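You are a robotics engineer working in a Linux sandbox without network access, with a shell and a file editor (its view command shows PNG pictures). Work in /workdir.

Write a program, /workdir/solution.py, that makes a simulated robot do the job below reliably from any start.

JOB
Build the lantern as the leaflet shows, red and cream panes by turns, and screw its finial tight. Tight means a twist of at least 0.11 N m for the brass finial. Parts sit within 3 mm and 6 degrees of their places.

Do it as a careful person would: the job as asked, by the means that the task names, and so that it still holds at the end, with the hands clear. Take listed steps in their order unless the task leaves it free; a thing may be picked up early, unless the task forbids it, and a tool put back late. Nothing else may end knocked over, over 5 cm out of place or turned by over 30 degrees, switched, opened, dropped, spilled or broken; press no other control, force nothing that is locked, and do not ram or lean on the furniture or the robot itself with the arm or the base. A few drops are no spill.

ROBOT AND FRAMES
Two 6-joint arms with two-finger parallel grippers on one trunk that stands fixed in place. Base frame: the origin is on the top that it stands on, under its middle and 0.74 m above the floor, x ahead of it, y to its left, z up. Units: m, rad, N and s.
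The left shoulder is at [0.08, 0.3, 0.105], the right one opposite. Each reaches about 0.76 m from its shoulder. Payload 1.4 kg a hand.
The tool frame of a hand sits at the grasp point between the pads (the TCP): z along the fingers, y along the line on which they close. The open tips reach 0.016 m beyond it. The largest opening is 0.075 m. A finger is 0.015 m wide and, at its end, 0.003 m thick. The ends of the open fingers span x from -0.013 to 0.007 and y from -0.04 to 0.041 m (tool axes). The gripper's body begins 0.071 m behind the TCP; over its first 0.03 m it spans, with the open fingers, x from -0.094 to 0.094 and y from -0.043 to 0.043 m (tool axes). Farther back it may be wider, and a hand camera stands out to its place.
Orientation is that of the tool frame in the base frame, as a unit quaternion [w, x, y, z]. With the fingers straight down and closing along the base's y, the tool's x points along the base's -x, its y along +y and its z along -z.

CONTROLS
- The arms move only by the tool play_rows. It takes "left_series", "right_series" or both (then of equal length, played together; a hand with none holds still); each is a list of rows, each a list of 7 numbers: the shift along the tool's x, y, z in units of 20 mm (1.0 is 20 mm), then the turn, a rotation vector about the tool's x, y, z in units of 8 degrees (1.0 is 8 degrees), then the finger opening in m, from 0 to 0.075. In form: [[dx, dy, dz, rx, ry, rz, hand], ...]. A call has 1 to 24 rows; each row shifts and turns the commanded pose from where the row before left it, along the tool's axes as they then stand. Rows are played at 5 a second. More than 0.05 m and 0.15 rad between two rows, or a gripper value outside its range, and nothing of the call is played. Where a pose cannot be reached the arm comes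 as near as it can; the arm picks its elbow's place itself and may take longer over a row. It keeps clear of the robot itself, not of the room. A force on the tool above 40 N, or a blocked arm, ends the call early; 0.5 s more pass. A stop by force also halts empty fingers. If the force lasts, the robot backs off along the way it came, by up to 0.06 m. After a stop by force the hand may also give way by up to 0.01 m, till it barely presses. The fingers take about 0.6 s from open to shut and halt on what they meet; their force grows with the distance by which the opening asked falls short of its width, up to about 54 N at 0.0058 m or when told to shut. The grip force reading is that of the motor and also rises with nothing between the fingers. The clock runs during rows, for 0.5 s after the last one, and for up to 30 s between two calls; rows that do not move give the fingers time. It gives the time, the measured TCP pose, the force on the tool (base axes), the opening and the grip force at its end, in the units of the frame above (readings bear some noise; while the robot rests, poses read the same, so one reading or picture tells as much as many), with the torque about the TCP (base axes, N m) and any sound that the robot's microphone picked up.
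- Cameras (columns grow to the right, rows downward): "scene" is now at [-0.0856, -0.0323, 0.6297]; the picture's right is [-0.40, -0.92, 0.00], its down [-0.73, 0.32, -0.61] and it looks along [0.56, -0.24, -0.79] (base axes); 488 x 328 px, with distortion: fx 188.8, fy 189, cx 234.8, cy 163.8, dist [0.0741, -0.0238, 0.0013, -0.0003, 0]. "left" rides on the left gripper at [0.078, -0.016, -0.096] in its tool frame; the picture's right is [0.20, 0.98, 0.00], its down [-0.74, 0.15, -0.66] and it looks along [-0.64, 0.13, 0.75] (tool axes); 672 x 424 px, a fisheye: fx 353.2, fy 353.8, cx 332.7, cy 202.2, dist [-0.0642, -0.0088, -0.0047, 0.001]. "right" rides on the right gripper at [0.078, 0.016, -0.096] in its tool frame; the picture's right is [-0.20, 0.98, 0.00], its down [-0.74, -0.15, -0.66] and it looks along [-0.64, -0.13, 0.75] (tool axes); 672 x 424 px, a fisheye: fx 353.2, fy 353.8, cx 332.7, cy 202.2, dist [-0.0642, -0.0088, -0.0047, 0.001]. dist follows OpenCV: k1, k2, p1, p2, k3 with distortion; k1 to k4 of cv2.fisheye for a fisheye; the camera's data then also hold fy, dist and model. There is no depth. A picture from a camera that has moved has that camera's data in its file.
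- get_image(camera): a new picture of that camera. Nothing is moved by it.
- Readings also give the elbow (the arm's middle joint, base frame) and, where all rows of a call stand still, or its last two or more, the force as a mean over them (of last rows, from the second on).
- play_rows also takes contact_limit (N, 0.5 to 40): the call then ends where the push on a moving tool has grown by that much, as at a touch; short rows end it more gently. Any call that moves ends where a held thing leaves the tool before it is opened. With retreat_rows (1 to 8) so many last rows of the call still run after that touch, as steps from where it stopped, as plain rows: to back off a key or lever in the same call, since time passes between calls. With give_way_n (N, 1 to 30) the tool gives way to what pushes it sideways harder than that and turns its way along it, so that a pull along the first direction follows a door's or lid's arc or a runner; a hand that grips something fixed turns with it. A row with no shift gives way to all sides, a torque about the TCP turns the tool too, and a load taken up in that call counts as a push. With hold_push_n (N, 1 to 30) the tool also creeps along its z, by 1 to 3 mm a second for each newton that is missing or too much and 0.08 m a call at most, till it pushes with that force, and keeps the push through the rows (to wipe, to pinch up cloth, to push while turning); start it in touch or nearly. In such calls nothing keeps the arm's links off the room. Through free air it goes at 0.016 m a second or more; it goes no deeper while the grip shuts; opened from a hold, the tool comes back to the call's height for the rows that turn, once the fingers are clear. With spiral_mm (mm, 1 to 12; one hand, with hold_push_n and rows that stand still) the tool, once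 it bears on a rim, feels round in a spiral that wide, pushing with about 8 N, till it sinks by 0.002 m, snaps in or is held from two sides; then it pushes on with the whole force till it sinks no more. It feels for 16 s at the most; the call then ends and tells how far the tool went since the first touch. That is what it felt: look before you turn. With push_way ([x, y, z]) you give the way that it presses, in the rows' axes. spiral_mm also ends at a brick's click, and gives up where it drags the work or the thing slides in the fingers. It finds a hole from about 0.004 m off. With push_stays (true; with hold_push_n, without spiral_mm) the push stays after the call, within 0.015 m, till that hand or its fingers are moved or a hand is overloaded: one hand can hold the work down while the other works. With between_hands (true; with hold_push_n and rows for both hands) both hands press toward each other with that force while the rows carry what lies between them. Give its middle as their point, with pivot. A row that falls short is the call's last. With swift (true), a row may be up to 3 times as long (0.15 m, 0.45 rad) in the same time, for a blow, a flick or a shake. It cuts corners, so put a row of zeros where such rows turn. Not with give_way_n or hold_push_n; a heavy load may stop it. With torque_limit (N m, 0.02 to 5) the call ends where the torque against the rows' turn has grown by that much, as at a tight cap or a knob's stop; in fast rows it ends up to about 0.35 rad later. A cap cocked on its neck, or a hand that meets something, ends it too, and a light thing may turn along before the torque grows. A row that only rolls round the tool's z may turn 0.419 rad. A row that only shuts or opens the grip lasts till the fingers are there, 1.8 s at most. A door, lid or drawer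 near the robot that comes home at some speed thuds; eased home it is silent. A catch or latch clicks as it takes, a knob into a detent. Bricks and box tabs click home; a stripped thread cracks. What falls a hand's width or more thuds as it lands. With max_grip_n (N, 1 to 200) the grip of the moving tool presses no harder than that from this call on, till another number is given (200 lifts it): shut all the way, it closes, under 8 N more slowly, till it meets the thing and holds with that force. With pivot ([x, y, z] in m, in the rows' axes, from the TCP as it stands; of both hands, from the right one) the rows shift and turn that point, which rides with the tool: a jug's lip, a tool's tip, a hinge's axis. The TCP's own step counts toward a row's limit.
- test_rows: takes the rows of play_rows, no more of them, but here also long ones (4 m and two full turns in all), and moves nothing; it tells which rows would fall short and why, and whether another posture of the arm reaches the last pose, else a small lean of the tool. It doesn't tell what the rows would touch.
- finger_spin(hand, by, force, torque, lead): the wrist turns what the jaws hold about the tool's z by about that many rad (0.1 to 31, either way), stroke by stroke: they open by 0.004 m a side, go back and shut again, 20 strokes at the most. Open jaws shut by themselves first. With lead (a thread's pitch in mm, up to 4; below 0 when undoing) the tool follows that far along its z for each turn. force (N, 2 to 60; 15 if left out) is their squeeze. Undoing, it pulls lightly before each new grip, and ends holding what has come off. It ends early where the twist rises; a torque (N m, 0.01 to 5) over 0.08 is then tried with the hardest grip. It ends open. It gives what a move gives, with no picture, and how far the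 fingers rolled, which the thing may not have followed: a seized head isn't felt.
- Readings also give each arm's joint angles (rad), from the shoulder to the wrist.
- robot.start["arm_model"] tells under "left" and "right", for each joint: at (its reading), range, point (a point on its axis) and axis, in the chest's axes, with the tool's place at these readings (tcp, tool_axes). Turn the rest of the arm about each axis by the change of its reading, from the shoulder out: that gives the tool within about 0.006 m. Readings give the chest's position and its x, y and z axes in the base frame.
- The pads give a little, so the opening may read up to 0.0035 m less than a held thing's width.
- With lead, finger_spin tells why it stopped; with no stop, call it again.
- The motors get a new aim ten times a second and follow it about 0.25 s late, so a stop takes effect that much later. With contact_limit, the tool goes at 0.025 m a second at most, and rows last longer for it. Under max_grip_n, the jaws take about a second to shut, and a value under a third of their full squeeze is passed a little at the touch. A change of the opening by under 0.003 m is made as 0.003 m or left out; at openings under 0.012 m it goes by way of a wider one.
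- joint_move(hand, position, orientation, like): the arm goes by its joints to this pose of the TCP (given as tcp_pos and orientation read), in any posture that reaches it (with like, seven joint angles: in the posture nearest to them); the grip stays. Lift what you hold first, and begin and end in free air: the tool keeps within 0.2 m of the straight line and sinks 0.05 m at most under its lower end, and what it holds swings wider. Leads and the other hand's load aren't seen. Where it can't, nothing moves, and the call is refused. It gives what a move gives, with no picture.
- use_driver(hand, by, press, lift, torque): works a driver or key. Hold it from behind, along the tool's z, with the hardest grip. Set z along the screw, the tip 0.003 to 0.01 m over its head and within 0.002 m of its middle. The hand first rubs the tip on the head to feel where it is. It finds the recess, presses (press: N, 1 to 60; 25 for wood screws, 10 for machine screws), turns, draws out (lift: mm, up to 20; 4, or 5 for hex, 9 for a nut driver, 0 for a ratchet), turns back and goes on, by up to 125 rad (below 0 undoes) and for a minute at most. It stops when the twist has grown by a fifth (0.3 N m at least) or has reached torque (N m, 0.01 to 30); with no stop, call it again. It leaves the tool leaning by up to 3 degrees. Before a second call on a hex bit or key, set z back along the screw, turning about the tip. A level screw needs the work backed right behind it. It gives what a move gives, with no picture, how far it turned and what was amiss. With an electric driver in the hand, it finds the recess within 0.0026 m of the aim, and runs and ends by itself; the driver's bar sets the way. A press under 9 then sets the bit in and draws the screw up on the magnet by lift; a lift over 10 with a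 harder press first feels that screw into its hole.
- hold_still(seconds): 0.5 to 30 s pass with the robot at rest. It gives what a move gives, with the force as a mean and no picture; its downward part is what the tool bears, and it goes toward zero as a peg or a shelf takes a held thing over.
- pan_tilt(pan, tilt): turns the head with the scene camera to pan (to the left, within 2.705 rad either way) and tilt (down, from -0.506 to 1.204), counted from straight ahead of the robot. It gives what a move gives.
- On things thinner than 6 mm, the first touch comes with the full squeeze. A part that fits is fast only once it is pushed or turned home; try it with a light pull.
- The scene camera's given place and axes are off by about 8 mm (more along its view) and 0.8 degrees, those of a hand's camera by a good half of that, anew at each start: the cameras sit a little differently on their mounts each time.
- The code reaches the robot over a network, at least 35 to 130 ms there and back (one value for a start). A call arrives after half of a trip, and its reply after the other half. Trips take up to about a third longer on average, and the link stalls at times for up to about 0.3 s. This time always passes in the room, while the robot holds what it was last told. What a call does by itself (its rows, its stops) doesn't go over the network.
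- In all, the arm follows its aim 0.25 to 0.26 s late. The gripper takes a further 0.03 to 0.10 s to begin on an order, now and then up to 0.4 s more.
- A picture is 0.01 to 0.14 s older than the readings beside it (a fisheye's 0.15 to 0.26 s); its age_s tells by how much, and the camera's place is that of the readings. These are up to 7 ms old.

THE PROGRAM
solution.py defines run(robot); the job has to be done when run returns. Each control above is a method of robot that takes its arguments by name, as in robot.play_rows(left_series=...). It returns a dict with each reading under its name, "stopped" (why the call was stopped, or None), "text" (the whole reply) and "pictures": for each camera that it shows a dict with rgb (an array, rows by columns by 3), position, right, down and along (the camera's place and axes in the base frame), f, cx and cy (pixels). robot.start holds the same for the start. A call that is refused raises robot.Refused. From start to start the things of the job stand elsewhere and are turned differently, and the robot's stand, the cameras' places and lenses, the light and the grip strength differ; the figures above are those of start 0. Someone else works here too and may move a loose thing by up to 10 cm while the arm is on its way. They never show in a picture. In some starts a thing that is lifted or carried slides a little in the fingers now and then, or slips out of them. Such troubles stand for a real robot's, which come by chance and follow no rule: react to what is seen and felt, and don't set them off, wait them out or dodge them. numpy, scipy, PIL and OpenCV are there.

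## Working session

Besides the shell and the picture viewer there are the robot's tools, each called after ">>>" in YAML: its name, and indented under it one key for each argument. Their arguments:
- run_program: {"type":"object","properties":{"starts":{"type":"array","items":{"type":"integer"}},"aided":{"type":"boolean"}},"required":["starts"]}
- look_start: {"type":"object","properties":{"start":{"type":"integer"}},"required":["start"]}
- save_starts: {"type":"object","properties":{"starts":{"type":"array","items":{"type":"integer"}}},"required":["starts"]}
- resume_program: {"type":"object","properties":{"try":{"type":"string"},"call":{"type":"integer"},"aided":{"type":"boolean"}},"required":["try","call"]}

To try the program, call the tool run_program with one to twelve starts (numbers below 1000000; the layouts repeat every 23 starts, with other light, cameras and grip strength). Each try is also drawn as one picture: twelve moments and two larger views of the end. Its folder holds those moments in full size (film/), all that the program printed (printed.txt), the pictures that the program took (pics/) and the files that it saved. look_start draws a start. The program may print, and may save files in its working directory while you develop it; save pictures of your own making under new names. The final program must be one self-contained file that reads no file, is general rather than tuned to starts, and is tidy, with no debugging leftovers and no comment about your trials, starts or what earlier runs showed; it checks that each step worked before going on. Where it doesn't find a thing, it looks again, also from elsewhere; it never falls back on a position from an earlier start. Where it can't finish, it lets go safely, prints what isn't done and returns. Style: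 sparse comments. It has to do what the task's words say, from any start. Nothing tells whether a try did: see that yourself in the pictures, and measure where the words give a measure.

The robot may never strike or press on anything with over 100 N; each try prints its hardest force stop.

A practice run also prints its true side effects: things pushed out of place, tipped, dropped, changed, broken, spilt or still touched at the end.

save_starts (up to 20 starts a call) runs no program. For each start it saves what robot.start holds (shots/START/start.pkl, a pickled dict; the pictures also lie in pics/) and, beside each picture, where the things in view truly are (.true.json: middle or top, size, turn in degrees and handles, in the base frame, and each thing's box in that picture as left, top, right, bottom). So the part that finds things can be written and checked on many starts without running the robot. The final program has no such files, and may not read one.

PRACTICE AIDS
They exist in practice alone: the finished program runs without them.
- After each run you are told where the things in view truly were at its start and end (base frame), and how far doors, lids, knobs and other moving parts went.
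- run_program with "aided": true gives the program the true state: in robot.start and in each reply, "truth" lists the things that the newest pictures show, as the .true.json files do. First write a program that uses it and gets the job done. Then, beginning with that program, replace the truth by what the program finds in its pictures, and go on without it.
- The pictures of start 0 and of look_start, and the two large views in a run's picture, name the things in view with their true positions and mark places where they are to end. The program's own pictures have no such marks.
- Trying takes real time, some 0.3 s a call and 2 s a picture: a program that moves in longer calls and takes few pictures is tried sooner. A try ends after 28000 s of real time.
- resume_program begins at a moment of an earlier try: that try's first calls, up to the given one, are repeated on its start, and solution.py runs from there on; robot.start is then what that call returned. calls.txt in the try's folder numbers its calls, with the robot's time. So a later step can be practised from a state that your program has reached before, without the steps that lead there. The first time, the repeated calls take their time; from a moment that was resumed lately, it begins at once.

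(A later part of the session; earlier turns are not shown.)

```bash
cd /workdir; cat runs/047_start38/trace.txt | cut -c1-220 | tail -120
```

```text
  lantern 30 [-0.4  0.7 -0.6  0.  -0.   0.2] 0.64/364 true-est [-12.3   5.2   0. ]
  lower [-0.9 -0.3 17.2] -> [ 0.5 -0.1  6.3] True F -0.2 t929 c607
  lower [-0.   0.3 -0.1] -> [ 0.3  0.2 -0.2] False F 2.3 t933 c610
  lantern 31 [-0.3 -0.4 -0.2  0.   0.1 -0.2] 0.65/401 true-est [-11.9   5.6   0.2]
  DONE  true-est [-10.2   5.2   0. ] tilt 1/0.2
TAKE pane [ 368.2 -538.5] tilt 15 h 0.114 w 5 lean 0 t947 c616
  rack 32 [-0.1  0.8 -0.4  0.1  0.   0.2] 0.63/187
  rack 33 [ 0.2 -0.  -0.2 -0.   0.   0.1] 0.56/178
  taken  0.0041 53.0
 PUT t970 c625
  lantern 34 [ 0.1  0.4  0.2 -0.   0.1 -0. ] 0.59/470 true-est [-12.2   5.2   0. ]
   foot 34 -2.0
  lantern 35 [-0.4 -0.2 -0.1 -0.1  0.1 -0.2] 0.63/330 true-est [-11.8   5.3   0.1]
  lower [ 0.5 -1.  16.5] -> [-0.1  1.1  6.9] True F -0.2 t996 c648
  lower [ 0.2  1.4 -0.4] -> [-0.1  1.4 -0.5] False F 3.7 t1000 c651
  lantern 36 [-0.4 -0.5  0.6  0.   0.   0.1] 0.57/412 true-est [-11.2   5.6  -0.5]
  DONE  true-est [-11.8   6.   -0.4] tilt 0/0.1
TAKE pane [ 413.3 -537.6] tilt 15 h 0.114 w 5 lean 0 t1014 c657
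  rack 37 [-0.  -0.5  0.7  0.1 -0.1  0. ] 0.73/94
  rack 38 [ 0.2 -0.4  0.  -0.  -0.  -0. ] 0.65/94
  taken  0.0041 52.7
 PUT t1042 c674
  lantern 39 [ 0.9 -0.6 -0.7 -0.1 -0.2  0.2] 0.65/353 true-est [-11.8   6.4   0.2]
   foot 39 -2.0
  lantern 40 [-0.   0.7  0.5  0.1  0.1 -0.3] 0.65/359 true-est [-12.    5.8  -0.3]
  lower [ 1.3 -1.4 16.9] -> [-0.7  0.3  7.5] True F -0.4 t1062 c693
  lower [-0.3  0.4 -0. ] -> [ 0.1  0.  -0.2] False F 3.8 t1067 c698
  lantern 41 [-0.4  0.6  0.3  0.1  0.1  0.2] 0.63/407 true-est [-11.8   5.2  -0.6]
  DONE  true-est [-12.1   3.1  -0.7] tilt 1/0.1
* straighten_panes t1081 c704
  lantern 42 [ 0.6 -0.2 -0.8 -0.  -0.3 -0.1] 0.62/386 true-est [-12.3   5.5   0.1]
  lantern 43 [-0.9  0.   0.  -0.   0.1 -0. ] 0.61/421 true-est [-11.5   5.2   0.1]
  lantern 44 [-0.2  0.1  0.2 -0.   0.1  0. ] 0.66/383 true-est [-11.4   5.1  -0.1]
  lantern 45 [-0.   0.3  0.2 -0.1  0.2  0.1] 0.56/413 true-est [-11.5   4.8  -0.3]
  lantern 46 [-0.2 -1.4 -0.6  0.1  0.1 -0.3] 0.64/405 true-est [-10.9   6.2   0.3]
  lantern 47 [ 1.5  0.6  0.8 -0.2 -0.4  0.4] 0.62/403 true-est [-12.4   6.   -0.5]
! slants 43 [-0.25 -2.75 -1.75  0.75  0.   -0.75] true [0, -4, -2, 0, 0, -1]
  lantern 48 [-0.5 -0.  -0.   0.1  0.1 -0.2] 0.63/397 true-est [-11.9   5.9  -0.5]
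  lantern 49 [-0.8  1.  -0.3  0.1  0.1  0.2] 0.61/419 true-est [-11.4   4.8  -0.3]
  lantern 50 [ 0.3 -0.3 -0.3  0.1 -0.1 -0.1] 0.65/382 true-est [-11.6   5.1   0. ]
  lantern 51 [-0.1 -0.5  0.1 -0.1  0.  -0.1] 0.64/407 true-est [-11.4   5.5  -0.1]
  lantern 52 [ 0.4 -0.4  0.3 -0.1 -0.  -0.1] 0.66/400 true-est [-11.7   6.   -0.5]
  lantern 53 [-0.2  0.3 -0.2 -0.1  0.1  0.2] 0.60/407 true-est [-11.6   5.7  -0.3]
  lantern 54 [-0.3 -0.1 -0.3  0.2  0.1 -0.1] 0.65/403 true-est [-11.3   5.7   0. ]
  lantern 55 [ 0.6 -0.6 -0.4 -0.2 -0.2  0.3] 0.59/424 true-est [-11.7   6.4   0.4]
! slants 51 [-0.5    0.125  0.     0.75   0.     0.   ] true [0, 0, 0, 0, 0, 0]
  lantern 56 [-0.9  1.1  0.5  0.2  0.1 -0.1] 0.60/349 true-est [-11.2   5.1  -0.1]
TAKE roof [ 367.2 -152.6] tilt 20 h 0.056 w 30 lean 0 t1266 c756
  see 57 [-0.   1.5 -0.5  0.1 -0.2  0.1] 0.86/212 true-est [-13.2   4.1  -0.4] tilt 0/0.3
  see 58 [-0.6 -0.5 -0.2 -0.1  0.1 -0.1] 0.82/197 true-est [-12.6   4.5  -0.2] tilt 0/0.1
  held 59 slid 0.4 [ 0.   0.2  0.2 -0.2  0.1  0. ] 0.74/202 used true-est [-13.2   4.4  -1.3] tilt 0/0.2
  taken  0.0291 52.7
 PUT t1281 c765
  held 60 slid 0.2 [ 0. -0.  0.  0.  0.  0.] 0.74/202 kept true-est [-10.4   4.9   0.3] tilt 0/0.5
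  held 61 slid 0.2 [ 0. -0.  0.  0.  0.  0.] 0.75/202 kept true-est [-10.6   4.7   0. ] tilt 0/0.5
  lower [-0.   0.9 15.9] -> [-0.  -2.1  5.1] True F -3.3 t1301 c781
  lower [ 0.2 -0.6 -0.2] -> [ 0.3 -2.7  0.5] False F 3.0 t1308 c788
  lantern 62 [ 0.4 -0.5 -0.4 -0.1 -0.1 -0.1] 0.84/206 true-est [-11.4   5.8   0.3]
  DONE  true-est [-10.2   5.3   0.3] tilt 0/0.2
  roof 63 [ 0.  -0.  -0.1 -0.  -0.  -0. ] 0.84/206
* steady_roof t1315 c794
* fetch t1320 c816
TAKE finial [ 376.4 -631.2] tilt -90 h 0.014 w 25 lean 90 t1320 c816
  see 70 [-2.7  0.8 -1.8 -0.1 -0.3  0. ] 0.84/63 true-est [-12.    6.9  -1.5] tilt 90/89.4
  see 71 [ 1.4  1.9 -0.9  0.   0.1 -0. ] 0.81/64 true-est [-10.6   5.4  -0.1] tilt 90/89.5
  held 72 slid 0.7 [ 0.2  0.2 -0.6 -0.   0.   0. ] 0.57/46 used true-est [-11.1   6.   -2. ] tilt 90/89.5
  taken  0.0236 25.9
 SET [ 118.2 -525.1   12.7] lean 90 yaw -160 t1375 c825
  held 73 slid 0.2 [ 0. -0. -0.  0.  0.  0.] 0.63/49 kept true-est [-10.5   5.2  -0.4] tilt 91/90.1
  set  true-est [-9.5  2.5 16.8] tilt 91/90.1 t1397 c839
TAKE finial [ 118.7 -522.5] tilt 52 h 0.017 w 25 lean 90 t1397 c839
  see 74 [ 0.2 -0.8 -0.6  0.3 -0.4 -0. ] 0.77/73 true-est [-9.7  4.4 -0.1] tilt 90/89.6
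  see 75 [ 0.2 -0.3 -0.1  0.   0.1  0. ] 0.71/73 true-est [-9.7  4.1  0.1] tilt 90/89.7
  held 76 slid 0.4 [ 0.1  0.2 -0.4 -0.  -0.3  0. ] 0.56/54 used true-est [-10.3   4.8  -0.5] tilt 90/89.8
  taken  0.0235 30.9
 PUT t1415 c850
! DROP at row 4 of 24
   [put finial 1421.9]
  DONE the finial is not where it was no truth
! Lost('the finial is not where it was') t1424 c854 < work:2580 fit_finial:2539 put:2210 _dbring:2817 bring:2154 travel:1613 check_grip:1620
* regain t1424 c854
  locate base  [-1.8 -0.   0.9  0.4 -0.1  0.2] None true-est [-9.6  5.3 -0.6] tilt 0/0.3
  locate finial  [ 82.4  -4.8  50.6  64.4   8.8 -27.4] None no truth
* fetch t1452 c868
TAKE finial [ 146.5 -600.7] tilt 52 h 0.017 w 25 lean 90 t1452 c868
  see 83 [ 0.8  1.  -0.9  0.8 -0.6  0. ] 0.75/72 true-est [-9.1  5.5  0.6] tilt 90/89.7
  see 84 [ 0.3 -0.3 -0.3 -0.2 -0.3 -0. ] 0.72/67 true-est [-9.5  5.4  0.8] tilt 90/89.4
  held 85 slid 0.7 [ 0.4  0.2 -0.7  0.  -0.4 -0. ] 0.52/50 used true-est [-9.4  5.8 -1. ] tilt 90/88.9
  taken  0.0235 30.8
 PUT t1474 c879
  roof 86 [ 0.9 -0.2  0.3  0.2  0.1 -0.3] 0.76/168
  held 86 slid 0.6 [ 0.  0. -0.  0.  0.  0.] 0.57/58 kept true-est [-9.9  4.3  0.3] tilt 0/0.6
  roof 87 [ 1.5 -0.4  0.6  0.  -0.  -0.3] 0.71/180
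  held 87 slid 0.8 [ 0.  0. -0.  0.  0.  0.] 0.55/58 kept true-est [-10.5   4.8  -0.9] tilt 1/0.8
  lower [-0.   1.8  6.5] -> [-0.  -0.7  0.3] True F -0.4 t1490 c889
  roof 88 [ 0.5 -0.6  0.5  0.1  0.3 -0.1] 0.87/127
  DONE  true-est [-9.4  4.1 -1.1] tilt 1/0.4
* screw_finial t1496 c894
  roof 89 [ 1.7 -0.1  0.3  0.4  0.3  0.2] 0.74/183
  gap 6.3 0.78/59 [([0.306, -0.373, 0.238], -40.0, 1), ([0.306, -0.372, 0.188], -17.0, 1)] t1502 c897
  roof 90 [ 1.7  0.   0.6  0.2  0.1 -0. ] 0.68/182
  gap 5.2 0.81/59 [([0.306, -0.372, 0.237], -38.0, 0), ([0.306, -0.372, 0.188], -17.0, 0)] t1579 c937
  roof 91 [ 1.1  0.6 -0.1  0.1  0.4 -0.2] 0.67/183
  gap 4.3 0.72/61 [([0.306, -0.372, 0.236], -38.0, 0), ([0.306, -0.372, 0.188], -17.0, 0)] t1653 c972
  roof 92 [ 2.2  0.3  0.6  0.1  0.2 -0.4] 0.70/179
  gap 3.2 0.64/59 [([0.306, -0.372, 0.235], -38.0, 0), ([0.306, -0.372, 0.187], -17.0, 0)] t1735 c1015
  roof 93 [ 1.5  0.1  0.5  0.1  0.2 -0.7] 0.71/179
  gap 2.2 0.63/60 [([0.305, -0.372, 0.234], -39.0, 0), ([0.305, -0.372, 0.187], -18.0, 0)] t1805 c1048
  roof 94 [ 1.1  0.4 -0.   0.   0.4 -0.6] 0.72/180
  gap 1.1 0.63/62 [([0.306, -0.372, 0.233], -38.0, 0), ([0.306, -0.372, 0.187], -18.0, 0)] t1884 c1092
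  roof 95 [ 1.2  0.7  0.4  0.1  0.2 -0.8] 0.65/181
  gap 0.2 0.57/60 [([0.305, -0.372, 0.232], -37.0, 0), ([0.305, -0.372, 0.188], -18.0, 0)] t1984 c1135
   [screw_finial 1998.7] stopped in row 7 (right hand): the torque grew by the amount asked; the commanded pose is now the measured one
  stroke (54, -42, 0.5) True t2002 c1147
  roof 96 [-1.4  0.8  0.1  0.2 -0.1 -1.6] 0.71/182
  gap 0.4 0.48/62 [([0.303, -0.371, 0.232], -41.0, 0), ([0.303, -0.37, 0.188], -18.0, 0)] t2002 c1149
   [screw_finial 2011.5] stopped in row 7 (right hand): the torque grew by the amount asked; the commanded pose is now the measured one
  stroke (54, -42, 0.5) True t2014 c1159
* stand_down t2017 c1160
base [0.306, -0.37] 163.0 | po1 [1 0 0] 0 | po2 [1 0 0] 0 | pa2 [ 0 -1  0] 0 | pa1 [0 0 0] 0 | po0 [-1  1  0] 0 | pa4 [0 1 0] 0 | po5 [0 0 0] 0 | pa5 [ 0 -1  0] 0 | po4 [-1 -1  0] 0 | pa0 [0 1 0] 0 | roof [ -0.   1. 187.
```

View /workdir/runs/047_start38/film.png

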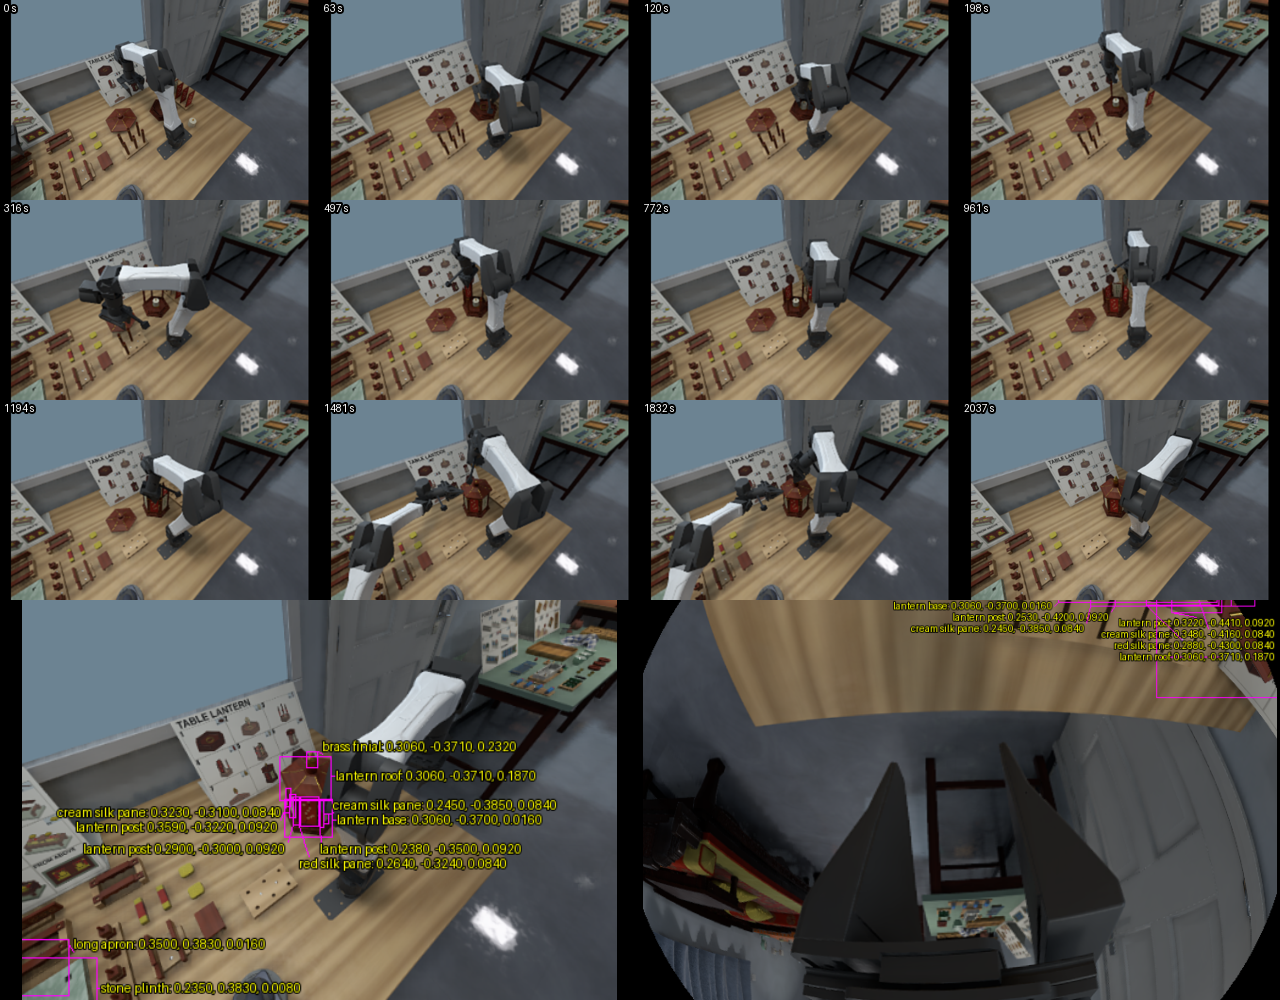

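```bash
cd /workdir; head -60 runs/047_start38/trace.txt | cut -c1-200; cat src/a_geom.py src/b_vision.py
```

```text
* regain t611 c411
  locate base  [-0.4 -0.5  0.9  0.3 -0.1 -0.1] None true-est [-10.6   6.2  -1.2] tilt 0/0.2
! not straight [ 265.2 -425.5   19.9] [0.05 0.13] 0
   refine 10 [ 268.4 -417.8   92.3] -> [ 267.4 -417.6   92.9] lean 7.1 0.63
  locate roof  [ 0.8 -0.4  0.9  0.  -0.1 -0. ] None true-est [-13.2   5.6  -0.9] tilt 0/0.1
  locate finial  [ 0.6 -1.6  2.4 -0.   0.  -0. ] None no truth
 SET [ 252.3 -244.9    0. ] lean 0 yaw 106 t667 c435
  set  true-est [-20.8   2.4  19. ] tilt 0/0.0 t698 c451
TAKE post [ 264.8 -426.3] tilt 14 h 0.133 w 13 lean 7 t698 c451
  see 11 [-0.4  0.2 -0.4  0.1  0.2  0. ] 0.55/113 true-est [-10.5   4.7  -0.5] tilt 7/6.9
  see 12 [ 0.3  0.4 -0.4  0.1 -0.1 -0. ] 0.66/112 true-est [-10.7   5.   -0.2] tilt 7/7.0
  held 13 slid 0.2 [-0.4  0.1  0.3  0.   0.2 -0. ] 0.66/106 used true-est [-11.6   5.   -0.1] tilt 7/6.9
  taken  0.0117 42.8
 PUT t716 c463
  lantern 14 [ 0.2  0.3 -0.8 -0.3  0.  -0.3] 0.81/608 true-est [-11.9   5.8  -0.4]
  held 14 slid 0.2 [-0. -0. -0.  0.  0.  0.] 0.80/106 kept true-est [-11.7   5.2  -0.2] tilt 0/0.4
  lantern 15 [-0.5  0.2 -0.1 -0.  -0.   0. ] 0.78/540 true-est [-11.5   5.5  -0.3]
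  held 15 slid 0.2 [-0. -0. -0.  0.  0.  0.] 0.62/106 kept true-est [-11.5   5.5  -0.3] tilt 0/0.1
  lower [ 0.2 -1.9 17. ] -> [0.1 0.2 6.4] True F -0.5 t729 c475
  lower [-0.3 -0.7  0.8] -> [ 0.3 -0.2 -0.3] False F 2.3 t734 c479
  lantern 16 [ 0.2 -0.   0.1  0.1 -0.1 -0.2] 0.75/585 true-est [-11.7   5.6  -0.4]
  DONE  true-est [-11.6   5.3  -0.3] tilt 0/0.3
TAKE pane [ 248.8 -246.4] tilt 15 h 0.114 w 5 lean 0 t740 c484
  see 17 [-0.5  8.8 -1.7 -0.2  0.3  0.5] 0.74/98 true-est [-15.1   4.1   1.7] tilt 0/0.4
  see 18 [ 0.7  2.2  1.6 -0.  -0.1 -0.6] 0.66/112 true-est [-12.8   4.2   0.1] tilt 0/0.3
  taken  0.0041 53.1
 PUT t761 c494
  lantern 19 [-0.3 -1.  -0.7 -0.3  0.1 -0.1] 0.76/508 true-est [-11.2   6.3   0.4]
   foot 19 0.3
  lantern 20 [ 0.7  0.8  0.7  0.2 -0.2  0.1] 0.75/522 true-est [-12.    5.7  -0.4]
  lower [-0.  -0.5 15.3] -> [-0.1 -0.2  5.6] True F 0.1 t791 c520
  lower [-0.1 -0.9 -0.9] -> [-0.7 -1.4 -0.5] False F 2.6 t795 c523
  lantern 21 [-0.3  0.1  0.3 -0.1  0.2  0.1] 0.77/533 true-est [-11.8   5.5  -0.7]
  DONE  true-est [-11.4   0.9  -0.9] tilt 4/0.3
TAKE pane [ 278.1 -537.9] tilt 15 h 0.114 w 5 lean 0 t809 c529
  rack 22 [-0.1  0.2  0.5  0.1  0.1  0.1] 0.74/327
  rack 23 [-0.1  0.3 -0.4 -0.   0.1 -0. ] 0.71/339
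  taken  0.0041 53.0
 PUT t832 c540
  lantern 24 [-0.5  0.4 -0.2  0.1  0.1 -0.2] 0.72/668 true-est [-11.4   5.1  -0.5]
   foot 24 -2.2
  lantern 25 [ 0.1 -0.1 -0.7  0.1  0.   0.1] 0.77/521 true-est [-11.5   5.2   0.2]
  lower [-1.1 -1.  16.1] -> [-0.  -0.   7.1] True F 0.1 t862 c564
  lower [-0.8 -0.2 -0.5] -> [-0.6 -0.6 -0.2] False F 4.5 t866 c567
  lantern 26 [-0.1  0.3  0.1  0.1 -0.  -0.1] 0.71/556 true-est [-11.5   4.9   0.1]
  DONE  true-est [-9.   3.2  0.1] tilt 2/0.1
TAKE pane [ 323.  -537.7] tilt 15 h 0.114 w 5 lean 0 t879 c573
  rack 27 [ 0.6 -1.3  1.2 -0.1 -0.3 -0.2] 0.68/279
  rack 28 [-0.4  0.9 -0.7  0.1  0.1  0.1] 0.67/263
  taken  0.0041 52.8
 PUT t903 c584
  lantern 29 [ 1.3 -0.7  0.7 -0.1 -0.2  0.2] 0.64/373 true-est [-12.5   5.9  -0.6]
   foot 29 -1.0
  lantern 30 [-0.4  0.7 -0.6  0.  -0.   0.2] 0.64/364 true-est [-12.3   5.2   0. ]
  lower [-0.9 -0.3 17.2] -> [ 0.5 -0.1  6.3] True F -0.2 t929 c607
  lower [-0.   0.3 -0.1] -> [ 0.3  0.2 -0.2] False F 2.3 t933 c610
  lantern 31 [-0.3 -0.4 -0.2  0.   0.1 -0.2] 0.65/401 true-est [-11.9   5.6   0.2]
  DONE  true-est [-10.2   5.2   0. ] tilt 1/0.2
TAKE pane [ 368.2 -538.5] tilt 15 h 0.114 w 5 lean 0 t947 c616
  rack 32 [-0.1  0.8 -0.4  0.1  0.   0.2] 0.63/187
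"""Builds the table lantern: candle, six posts, red panes, cream panes, roof, finial.

The right hand does the work. Every part is placed by fitting a model of it to
pictures, since the arm's own readings are off by several millimetres and degrees.
"""
import collections
import contextlib
import copy
import functools
import itertools

import cv2
import numpy as np
from scipy.ndimage import gaussian_filter, map_coordinates
from scipy.optimize import least_squares
from scipy.spatial.transform import Rotation

MM = 1e-3
DEG = np.pi / 180
X, Y, Z = np.eye(3)


# ---------------------------------------------------------------- rigid motions

def unit(v):
    v = np.asarray(v, float)
    return v / (np.linalg.norm(v, axis=-1, keepdims=True) + 1e-15)


def length(v):
    return float(np.linalg.norm(v))


def skew(v):
    return np.array([[0, -v[2], v[1]], [v[2], 0, -v[0]], [-v[1], v[0], 0.0]])


def rot(v):
    a = length(v)
    if a < 1e-12:
        return np.eye(3)
    k = skew(np.asarray(v) / a)
    return np.eye(3) + np.sin(a) * k + (1 - np.cos(a)) * k @ k


def rotvec(r):
    return Rotation.from_matrix(r[:3, :3]).as_rotvec()


def pose(p=(0, 0, 0), r=None):
    t = np.eye(4)
    t[:3, 3] = p
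    if r is not None:
        t[:3, :3] = r
    return t


def flat(x, y, yaw=0.0, z=0.0):
    return pose((x, y, z), rot(Z * yaw))


def inv(t):
    return pose(-t[:3, :3].T @ t[:3, 3], t[:3, :3].T)


def apply(t, points):
    return np.asarray(points) @ t[:3, :3].T + t[:3, 3]


def shifted(t, d):
    return pose(d) @ t


def nudged(t, d):
    """The pose shifted by d[:3] and turned by d[3:], in its own axes."""
    return t @ pose(d[:3], rot(d[3:]))


def gap(a, b):
    """The nudge that takes pose a to pose b."""
    d = inv(a) @ b
    return np.r_[d[:3, 3], rotvec(d)]


def turned(t, v, about):
    return pose(about) @ pose(r=rot(v)) @ pose(-np.asarray(about)) @ t


def swing(a, b):
    """The smallest turn that takes direction a to direction b."""
    axis = np.cross(a, b)
    return unit(axis) * np.arctan2(length(axis), np.dot(a, b))


def wrap(a, period=2 * np.pi):
    return (a + period / 2) % period - period / 2


def heading(v):
    return float(np.arctan2(v[1], v[0]))


def bearing(a):
    return np.array([np.cos(a), np.sin(a), 0.0])


def lean(t):
    return float(np.arccos(np.clip(t[2, 2], -1, 1)))


def hand_axes(yaw, tilt=0.0):
    """Fingers down, then tilted towards the heading yaw; the camera is behind."""
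    return rot(Z * yaw) @ rot(-Y * tilt) @ np.diag([-1.0, 1.0, -1.0])


# ---------------------------------------------------------------- arm kinematics

JOINT_RANGE = np.array([[-2.583, 3.019], [-1.536, 2.059], [0.035, 3.054],
                        [-1.536, 1.536], [0.035, 3.107], [-2.059, 2.059]])
SIGN = {"right": 1.0, "left": -1.0}
UPPER_ARM, FOREARM, WRIST = 0.264, np.array([-0.06, 0.0, 0.245]), 0.074
HAND = np.array([0.044, 0.0, 0.1663])


def shoulder(side):
    return np.array([0.06, -0.3 * SIGN[side], 0.105])


def chain(side, q):
    """The tool's pose, a point on each joint's axis, and the axes."""
    s = SIGN[side]
    r1 = rot(Z * s * q[0])
    p1 = shoulder(side)
    p2 = p1 + r1[:, 0] * 0.02
    p3 = p2 + r1 @ rot(Y * q[1])[:, 2] * UPPER_ARM
    p4 = p3 + r1 @ rot(Y * (q[1] + q[2])) @ FOREARM
    r4 = r1 @ rot(Y * (q[1] + q[2] + q[3]))
    p5 = p4 + r4[:, 2] * WRIST
    r6 = r4 @ rot(X * s * (q[4] - np.pi / 2)) @ rot(Z * s * q[5])
    axes = np.array([s * Z, r1[:, 1], r1[:, 1], r1[:, 1], s * r4[:, 0], s * r6[:, 2]])
    return pose(p5 + r6 @ HAND, r6), np.array([p1, p2, p3, p4, p5, p5]), axes


def forward(side, q):
    return chain(side, q)[0]


def inverse(side, t):
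    """Joint angles for a tool pose, and how far they stay within their ranges."""
    s = SIGN[side]
    w = t[:3, 3] - t[:3, :3] @ HAND - shoulder(side)
    a = heading(w)
    m = rot(-Z * a) @ t[:3, :3]
    sway = np.arcsin(np.clip(m[1, 2], -1, 1))
    pitch = np.arctan2(m[0, 2], m[2, 2]) % (2 * np.pi)
    roll = heading(((rot(Y * pitch) @ rot(-X * sway)).T @ m)[:, 0])
    u = np.hypot(w[0], w[1]) - 0.02 - WRIST * np.sin(pitch)
    v = w[2] - WRIST * np.cos(pitch)
    fore = length(FOREARM)
    c = (u * u + v * v - UPPER_ARM ** 2 - fore ** 2) / (2 * UPPER_ARM * fore)
    bend = np.arccos(np.clip(c, -1, 1))
    q2 = np.arctan2(u, v) - np.arctan2(fore * np.sin(bend), UPPER_ARM + fore * np.cos(bend))
    q3 = bend + np.arctan2(-FOREARM[0], FOREARM[2])
    q = np.array([s * a, q2, q3, pitch - q2 - q3, np.pi / 2 - s * sway, s * roll])
    room = min((q - JOINT_RANGE[:, 0]).min(), (JOINT_RANGE[:, 1] - q).min(), 2 * (0.96 - c))
    return q, room


def bearing_from(side, p):
    return heading(np.asarray(p)[:2] - shoulder(side)[:2])


def radius_from(side, p):
    return length(np.asarray(p)[:2] - shoulder(side)[:2])


# ---------------------------------------------------------------- pictures

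def ramp(x, low, high):
    return np.clip((x - low) / (high - low), 0, 1)


# Pictures are balanced to give the table this colour. Materials then go by the log of red over green,
# the log of green over blue, and the brightness.
TABLE_COLOUR = np.array([112.0, 91.0, 68.0])
TINTS = {
    "wood": lambda u, v, b: ramp(u, 0.33, 0.47),
    "brass": lambda u, v, b: ramp(v - u, 0.25, 0.5) * ramp(b, 20, 35),
    "white": lambda u, v, b: ramp(u + v, 0.34, 0.24) * ramp(b, 45, 70),
    "red": lambda u, v, b: ramp(u - v, 0.55, 0.8),
}


class Picture:
    def __init__(self, data):
        self.rgb = np.asarray(data["rgb"], np.float32)
        self.soft = cv2.GaussianBlur(self.rgb, (0, 0), 0.6)
        u, _, v = np.linalg.svd(np.array([data["right"], data["down"], data["along"]], float).T)
        self.read = pose(data["position"], u @ v)
        self.pose = self.read
        self.f = np.array([data["f"], data.get("fy", data["f"])], float)
        self.c = np.array([data["cx"], data["cy"]], float)
        self.k = np.r_[np.asarray(data.get("dist", []), float), np.zeros(5)][:5]
        self.fisheye = data.get("model") == "fisheye"
        self.size = np.array(self.rgb.shape[1::-1])
        self.blind = np.zeros(self.rgb.shape[:2], np.uint8)
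        self.tints = {}

    def balance(self, gains):
        self.rgb, self.soft, self.tints = self.rgb * np.float32(gains), self.soft * np.float32(gains), {}

    def tint(self, name):
        """How much each pixel looks like a material, from 0 to 1."""
        if name not in self.tints:
            r, g, b = np.moveaxis(np.log(self.soft + 4), -1, 0)
            self.tints[name] = TINTS[name](r - g, g - b, self.soft.max(2)).astype(np.float32)
        return self.tints[name]

    def pixels(self, c):
        """Pixels of points given in the camera's axes."""
        k = self.k
        if self.fisheye:
            r = np.hypot(c[..., 0], c[..., 1]) + 1e-12
            t = np.minimum(np.arctan2(r, c[..., 2]), 1.35)
            s = t * t
            m = c[..., :2] * (t * (1 + s * (k[0] + s * (k[1] + s * (k[2] + s * k[3])))) / r)[..., None]
        else:
            x, y = (c[..., i] / np.maximum(c[..., 2], 1e-3) for i in (0, 1))
            s = np.minimum(x * x + y * y, 3.0)
            g = 1 + s * (k[0] + s * (k[1] + s * k[4]))
            m = np.stack([x * g + 2 * k[2] * x * y + k[3] * (s + 2 * x * x),
                          y * g + 2 * k[3] * x * y + k[2] * (s + 2 * y * y)], -1)
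        return m * self.f + self.c

    def project(self, points):
        return self.pixels(apply(inv(self.pose), points))

    def rays(self, uv):
        """Unit rays through pixels, in the camera's axes."""
        uv = np.asarray(uv, float)
        m = (uv - self.c) / self.f
        for _ in range(25):
            if self.fisheye:
                t = np.linalg.norm(m, axis=-1, keepdims=True)
                c = np.concatenate([unit(m) * np.sin(t), np.cos(t)], -1)
            else:
                c = unit(np.concatenate([m, np.ones_like(m[..., :1])], -1))
            m = m + 0.8 * (uv - self.pixels(c)) / self.f
        return c

    def project_at(self, poses, points):
        t = inv(self.pose) @ np.asarray(poses)
        return self.pixels(points @ t[:, :3, :3].transpose(0, 2, 1) + t[:, None, :3, 3])

    def on_level(self, uv, z):
        d = self.rays(uv) @ self.pose[:3, :3].T
        return self.pose[:3, 3] + d * ((z - self.pose[2, 3]) / np.minimum(d[..., 2], -1e-3))[..., None]

    def usable(self, uv, border=4):
        inside = ((uv > border) & (uv < self.size - 1 - border)).all(-1)
        if self.fisheye:
            inside &= np.linalg.norm(uv - self.c, axis=-1) < 0.49 * self.size[0]
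        i = np.clip(np.rint(uv), 0, self.size - 1).astype(int)
        return inside & (self.blind[i[..., 1], i[..., 0]] == 0)

    def sample(self, uv, image=None):
        image = self.soft if image is None else image
        m = np.ascontiguousarray(uv, np.float32).reshape(-1, 2)
        count = len(m)
        m = np.vstack([m, np.zeros((-count % 512 + 512, 2), np.float32)]).reshape(-1, 512, 2)
        out = cv2.remap(image, m, None, cv2.INTER_LINEAR, borderMode=cv2.BORDER_REPLICATE)
        return out.reshape((-1,) + image.shape[2:])[:count].reshape(uv.shape[:-1] + image.shape[2:])


# ---------------------------------------------------------------- models and their fit

# Colour steps across an edge, seen from its inner side to its outer side.
BRIGHTER = np.array([0.33, 0.33, 0.33])
GREENER = np.array([0.0, 1.0, 0.0])
BLUER = np.array([-0.5, 0.0, 1.3])
REDDER = np.array([1.5, -1.0, -0.5])
TO_BRASS = np.array([-0.1, 1.2, -0.6])
ANY = np.zeros(3)
OUTER, RING, HOLE, FOOT, HEAD, PIN, SILK, RIB = range(1, 9)


def marks_of(points, along, outward, step, tag):
    """Rows of point, direction, outer side, colour step and tag."""
    n = len(points)
    return np.hstack([np.broadcast_to(a, (n, 3)) for a in (points, along, outward, step)] + [np.full((n, 1), tag)])


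def spaced(a, b, count):
    a, b = np.asarray(a, float), np.asarray(b, float)
    return a + (b - a) * (np.arange(count)[:, None] + 0.5) / count


class Model:
    """Edges to look for, convex solids that hide them, balls (x, y, z, radius) for its bulk, and points of a tint."""

    def __init__(self, tint="wood"):
        self.marks = np.zeros((0, 13))
        self.contours = []
        self.solids = []
        self.balls = np.zeros((0, 4))
        self.tint, self.tinted = tint, np.zeros((0, 3))

    def line(self, a, b, outward, step, count, tag=0):
        self.marks = np.vstack([self.marks, marks_of(spaced(a, b, count), unit(np.subtract(b, a)), outward, step, tag)])

    def circle(self, centre, r, step, count, tag=0, outward=None):
        a = np.arange(count) * 2 * np.pi / count
        out = np.c_[np.cos(a), np.sin(a), 0 * a]
        rows = marks_of(np.asarray(centre) + r * out, np.cross(Z, out), out if outward is None else outward, step, tag)
        self.marks = np.vstack([self.marks, rows])

    def round(self, r0, z0, r1, z1, step, count, tag=0):
        """The outline of a cone or cylinder about the z axis."""
        r, z = spaced((r0, z0), (r1, z1), count).T
        slope = (r1 - r0) / (z1 - z0)

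        def contour(eye):
            c = (r + slope * (eye[2] - z)) / max(length(eye[:2]), 1e-6)
            ok = np.tile(np.abs(c) < 0.95, 2)
            a = heading(eye) + np.outer([-1, 1], np.arccos(c.clip(-1, 1))).ravel()
            out = np.c_[np.cos(a), np.sin(a), 0 * a]
            points = out * np.tile(r, 2)[:, None] + np.outer(np.tile(z, 2), Z)
            return marks_of(points, unit(Z + slope * out), out, step, tag)[ok]

        self.contours.append(contour)

    def rim(self, r, z, below, above, step, count, tag=0):
        """A round edge between faces with (r, z) normals, which counts where just one of them is seen."""
        a = np.arange(count) * 2 * np.pi / count
        out = np.c_[np.cos(a), np.sin(a), 0 * a]
        points, faces = out * r + z * Z, [out * n[0] + Z * n[1] for n in (below, above)]
        rows = marks_of(points, np.cross(Z, out), sum(faces), step, tag)
        self.contours.append(lambda eye: rows[np.prod([((eye - points) * n).sum(1) for n in faces], 0) < 0])

    def lathe(self, profile, step, spacing):
        """A solid turned about the z axis, from (r, z) points in mm that go up its side."""
        p = np.array([(0, profile[0][1])] + profile + [(0, profile[-1][1])]) * MM
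        normals = unit(np.diff(p, axis=0)[:, ::-1] * [1, -1])
        for (r0, z0), (r1, z1), below, above in zip(p[1:], p[2:], normals, normals[1:]):
            if below[0] * above[1] - below[1] * above[0] > 0:
                self.rim(r0, z0, below, above, step, 4 + int(r0 / 0.0004), OUTER)
            if z1 > z0:
                self.round(r0, z0, r1, z1, step, 1 + int((z1 - z0) / spacing), OUTER)
                self.prism((0, 0), r0, z0, r1, z1, 16 if max(r0, r1) > 0.005 else 8)

    def rod(self, a, b, r, step, count, tag=0):
        points, along = np.tile(spaced(a, b, count), (2, 1)), unit(np.subtract(b, a))
        sides = np.repeat([-1.0, 1.0], count)[:, None]

        def contour(eye):
            out = unit(np.cross(along, eye - points)) * sides
            return marks_of(points + r * out, along, out, step, tag)

        self.contours.append(contour)

    def crease(self, a, b, face, other, step, count, tag=0):
        """An edge between two faces, which counts where just one of them is seen."""
        rows = marks_of(spaced(a, b, count), unit(np.subtract(b, a)), np.add(face, other), step, tag)
        self.contours.append(lambda eye: rows[:count * int(np.dot(face, eye - a) * np.dot(other, eye - a) < 0)])

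    def prism(self, centre, r0, z0, r1, z1, sides=12):
        a = (np.arange(sides) + 0.5) * 2 * np.pi / sides
        c = np.cos(np.pi / sides)

        def walls(r, slope):
            n = np.c_[np.cos(a), np.sin(a), np.full(sides, -slope)]
            return np.c_[n, n[:, :2] @ np.asarray(centre)[:2] + r * c - slope * z0] / np.hypot(1, slope)

        slope = (r1 - r0) / (z1 - z0) * c
        bounds = [walls(max(r0, r1), 0.0)] * int(abs(slope) > 1)
        self.solids.append(np.vstack([walls(r0, slope), *bounds, [0, 0, 1, z1], [0, 0, -1, -z0]]))

    def box(self, low, high, t=np.eye(4)):
        self.solids.append(box_solid(low, high, t))

    def include(self, other, t):
        def contour(eye):
            m = other.seen_from(apply(inv(t), eye))
            return np.hstack([apply(t, m[:, :3]), m[:, 3:6] @ t[:3, :3].T, m[:, 6:9] @ t[:3, :3].T, m[:, 9:]])

        self.contours.append(contour)
        self.solids += [moved_solid(s, t) for s in other.solids]
        return self

    @property
    def middle(self):
        return Z * (self.balls[:, 2].min() + self.balls[:, 2].max()) / 2

    def seen_from(self, eye):
        return np.vstack([self.marks] + [contour(eye) for contour in self.contours])


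def strung(a, b, count, radius=0.0):
    t = np.linspace(0, 1, count)[:, None]
    return np.c_[np.asarray(a) * (1 - t) + np.asarray(b) * t, np.full(count, radius)]


def moved_balls(balls, t):
    return np.c_[apply(t, balls[:, :3]), balls[:, 3]]


def box_solid(low, high, t=np.eye(4)):
    return moved_solid(np.c_[np.vstack([np.eye(3), -np.eye(3)]), np.r_[high, -np.asarray(low)]], t)


def moved_solid(planes, t):
    n = planes[:, :3] @ t[:3, :3].T
    return np.c_[n, planes[:, 3] + n @ t[:3, 3]]


def hidden(points, eye, solids, grow=-0.0003):
    out = np.zeros(len(points), bool)
    d = eye - points
    for s in solids:
        k = d @ s[:, :3].T
        k[np.abs(k) < 1e-12] = 1e-12
        t = (s[:, 3] + grow - points @ s[:, :3].T) / k
        out |= np.where(k < 0, t, 0).max(1).clip(0) < np.where(k > 0, t, 1).min(1).clip(None, 1)
    return out


def find_edges(pic, uv, normal, step, reach):
    """For each mark the offset along its normal of the best colour step, and its strength."""
    s = np.arange(-reach - 1.5, reach + 1.51, 0.5)
    along = normal[:, ::-1] * [1, -1]
    grid = (uv[:, None, None] + normal[:, None, None] * s[None, :, None, None]
            + along[:, None, None] * np.array([-1.2, 0, 1.2])[None, None, :, None])
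    v = pic.sample(grid).mean(2)
    rise = v[:, 4:] - v[:, :-4]
    signed = np.abs(step).sum(1) > 0
    g = np.where(signed[:, None], (rise * step[:, None]).sum(2), np.linalg.norm(rise, axis=2) * 0.6)
    s = s[2:-2]
    peak = np.zeros_like(g, bool)
    peak[:, 1:-1] = (g[:, 1:-1] >= g[:, :-2]) & (g[:, 1:-1] > g[:, 2:])
    strength = g / (6 + 0.1 * v[:, 2:-2].mean(2))
    merit = np.where(peak, np.tanh(np.maximum(strength, 0) / 2.5) * np.exp(-0.5 * (s / (0.9 * reach)) ** 2), 0)
    k = merit.argmax(1).clip(1, len(s) - 2)
    i = np.arange(len(uv))
    a, b, c = g[i, k - 1], g[i, k], g[i, k + 1]
    fine = np.clip(0.5 * (a - c) / np.minimum(a - 2 * b + c, -1e-6), -0.5, 0.5)
    return s[k] + 0.5 * fine, np.where(merit[i, k] > 0, strength[i, k], 0)


class Fit:
    """A model's pose in the base frame, with what the edges tell about it (own axes)."""

    def __init__(self, t, info, pull, match, seen, marks, hits):
        self.pose, self.info, self.pull = t, info, pull
        self.match, self.seen = match, seen
        self.marks, self.hits = marks, hits

    def share(self, tag):
        mine = self.marks[:, 12] == tag
        return float(self.hits[mine].mean()) if mine.sum() >= 3 else 0.0


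def outline(pic, model, t, others=()):
    """The marks of a model that a picture should show."""
    to_cam = inv(pic.pose) @ t
    eye = inv(to_cam)[:3, 3]
    marks = model.seen_from(eye)
    marks = marks[pic.usable(pic.pixels(apply(to_cam, marks[:, :3])))]
    marks = marks[~hidden(marks[:, :3], eye, model.solids)]
    beside = marks[:, :3] + 0.0004 * unit(marks[:, 6:9])
    behind = beside + 0.004 * unit(beside - eye)
    if OUTER in marks[:, 12]:
        marks = marks[(marks[:, 12] != OUTER) | ~hidden(behind, 2 * beside - eye, model.solids, 0.0)]
    if len(others) and len(marks):
        marks = marks[~hidden(apply(t, marks[:, :3]), pic.pose[:3, 3], others, 0.0015)]
    return marks


def edge_rows(pic, marks, t, reach):
    to_cam = inv(pic.pose) @ t
    r = to_cam[:3, :3]
    c = apply(to_cam, marks[:, :3])
    uv = pic.pixels(c)
    slope = np.stack([(pic.pixels(c + 1e-5 * r[:, i]) - uv) / 1e-5 for i in range(3)], -1)
    normal = unit(np.einsum("nij,nj->ni", slope, marks[:, 3:6]))[:, ::-1] * [1, -1]
    side = np.einsum("ni,nij,nj->n", normal, slope, marks[:, 6:9])
    normal = normal * np.where(side < 0, -1, 1)[:, None]
    offset, strength = find_edges(pic, uv, normal, marks[:, 9:12], reach)
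    g = np.einsum("ni,nij->nj", normal, slope)
    return np.hstack([g, np.cross(marks[:, :3], g)]), offset, strength


def fit(pics, model, guess, spread, reaches=(4, 3, 2, 2, 1.5), others=(), start=None):
    """Fits a model to the edges in pictures; spread is the guess's 6 x 6 covariance or deviations."""
    pics = pics if isinstance(pics, (list, tuple)) else [pics]
    spread = np.asarray(spread, float)
    prior = np.linalg.inv(spread if spread.ndim == 2 else np.diag(spread ** 2 + 1e-14))
    t = guess if start is None else start
    for n, reach in enumerate(reaches):
        if n % 2 == 0:
            marks = [outline(p, model, t, others) for p in pics]
        rows = [edge_rows(p, m, t, reach) for p, m in zip(pics, marks) if len(m)]
        if not rows:
            return Fit(t, np.zeros((6, 6)), np.zeros(6), 0.0, 0, np.zeros((0, 13)), np.zeros(0, bool))
        jac, offset, strength = (np.concatenate(a) for a in zip(*rows))
        trust = np.clip((strength - 0.35) / 1.2, 0, 1) / 0.6 ** 2
        d = np.zeros(6)
        for scale in np.geomspace(reach, max(0.5, 0.25 * reach), 5):
            w = trust / (1 + ((offset - jac @ d) / scale) ** 2) ** 2
            info = jac.T @ (jac * w[:, None])
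            d = np.linalg.solve(info + prior, jac.T @ (w * offset) + prior @ gap(t, guess))
        t = nudged(t, d)
    miss = offset - jac @ d
    hits = (np.abs(miss) < 0.8) & (strength > 0.6)
    return Fit(t, info, jac.T @ (w * miss), float(hits.mean()), len(hits), np.vstack(marks), hits)


def sweep(pic, model, poses, blur=2.0, others=(), around=None, tag=None):
    """How well the model's edges, or those with a tag, meet the picture's at each of many nearby poses."""
    around = poses[len(poses) // 2] if around is None else around
    marks = outline(pic, model, around, others)
    marks = marks if tag is None else marks[marks[:, 12] == tag]
    if len(marks) < 8:
        return np.zeros(len(poses))
    marks = marks[::max(1, len(marks) // 160)]
    image = cv2.GaussianBlur(pic.rgb, (0, 0), blur * 0.6)
    to_cam = inv(pic.pose)
    base = apply(to_cam @ around, marks[:, :3])
    r = (to_cam @ around)[:3, :3]
    uv = pic.pixels(base)
    normal = unit(pic.pixels(base + 1e-5 * marks[:, 3:6] @ r.T) - uv)[:, ::-1] * [1, -1]
    side = ((pic.pixels(base + 1e-5 * marks[:, 6:9] @ r.T) - uv) * normal).sum(1)
    normal = normal * np.where(side < 0, -blur, blur)[:, None] * 0.75
    uv = pic.project_at(poses, marks[:, :3])
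    a, b = pic.sample(uv - normal, image), pic.sample(uv + normal, image)
    signed = np.abs(marks[:, 9:12]).sum(1) > 0
    g = np.where(signed, ((b - a) * marks[:, 9:12]).sum(2), 0.4 * np.linalg.norm(b - a, axis=2))
    return (np.tanh(g / (12 + 0.1 * (a + b).mean(2))) * pic.usable(uv)).mean(1)


def spread_at(frame, deviations, t):
    """The root of the covariance of pose t, where it is uncertain along and about another frame's axes."""
    r, p = (inv(t) @ frame)[:3, :3], (inv(t) @ frame)[:3, 3]
    return np.block([[r, skew(p) @ r], [0 * r, r]]) * deviations


def narrow_down(score, guess, frame, deviations, count):
    """The best poses round a guess, by deviations along and about a frame's axes, searched coarsely at first."""
    rng, in_frame, best, kept = np.random.default_rng(0), inv(frame) @ guess, guess, np.zeros((1, 6))
    for blur, noise in ((9, 1.2), (7, 0.5), (5, 0.25), (3.5, 0.12), (2.5, 0.06)):
        tries = np.vstack([kept, kept[np.arange(count) % len(kept)] + noise * rng.normal(size=(count, 6))])
        moves = np.tile(np.eye(4), (len(tries), 1, 1))
        moves[:, :3, 3] = (tries * deviations)[:, :3]
        moves[:, :3, :3] = Rotation.from_rotvec((tries * deviations)[:, 3:]).as_matrix()
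        poses = frame @ moves @ in_frame
        order = np.argsort(0.002 * (tries ** 2).sum(1) - score(poses, blur, best))[:40]
        kept, best = tries[order], poses[order[0]]
    return poses[order]


def hunt(pic, model, guess, frame, deviations, others=(), count=2500):
    """Fits a model that may be far from its guess."""
    poses = narrow_down(lambda poses, blur, best: sweep(pic, model, poses, blur, others, best),
                        guess, frame, deviations, count)
    root = spread_at(frame, deviations, poses[0])
    fits = [fit(pic, model, t, root @ root.T / 9, (6, 5, 4, 3, 2, 2, 1.5), others) for t in poses[:30:10]]
    return max(fits, key=lambda f: f.match)
```

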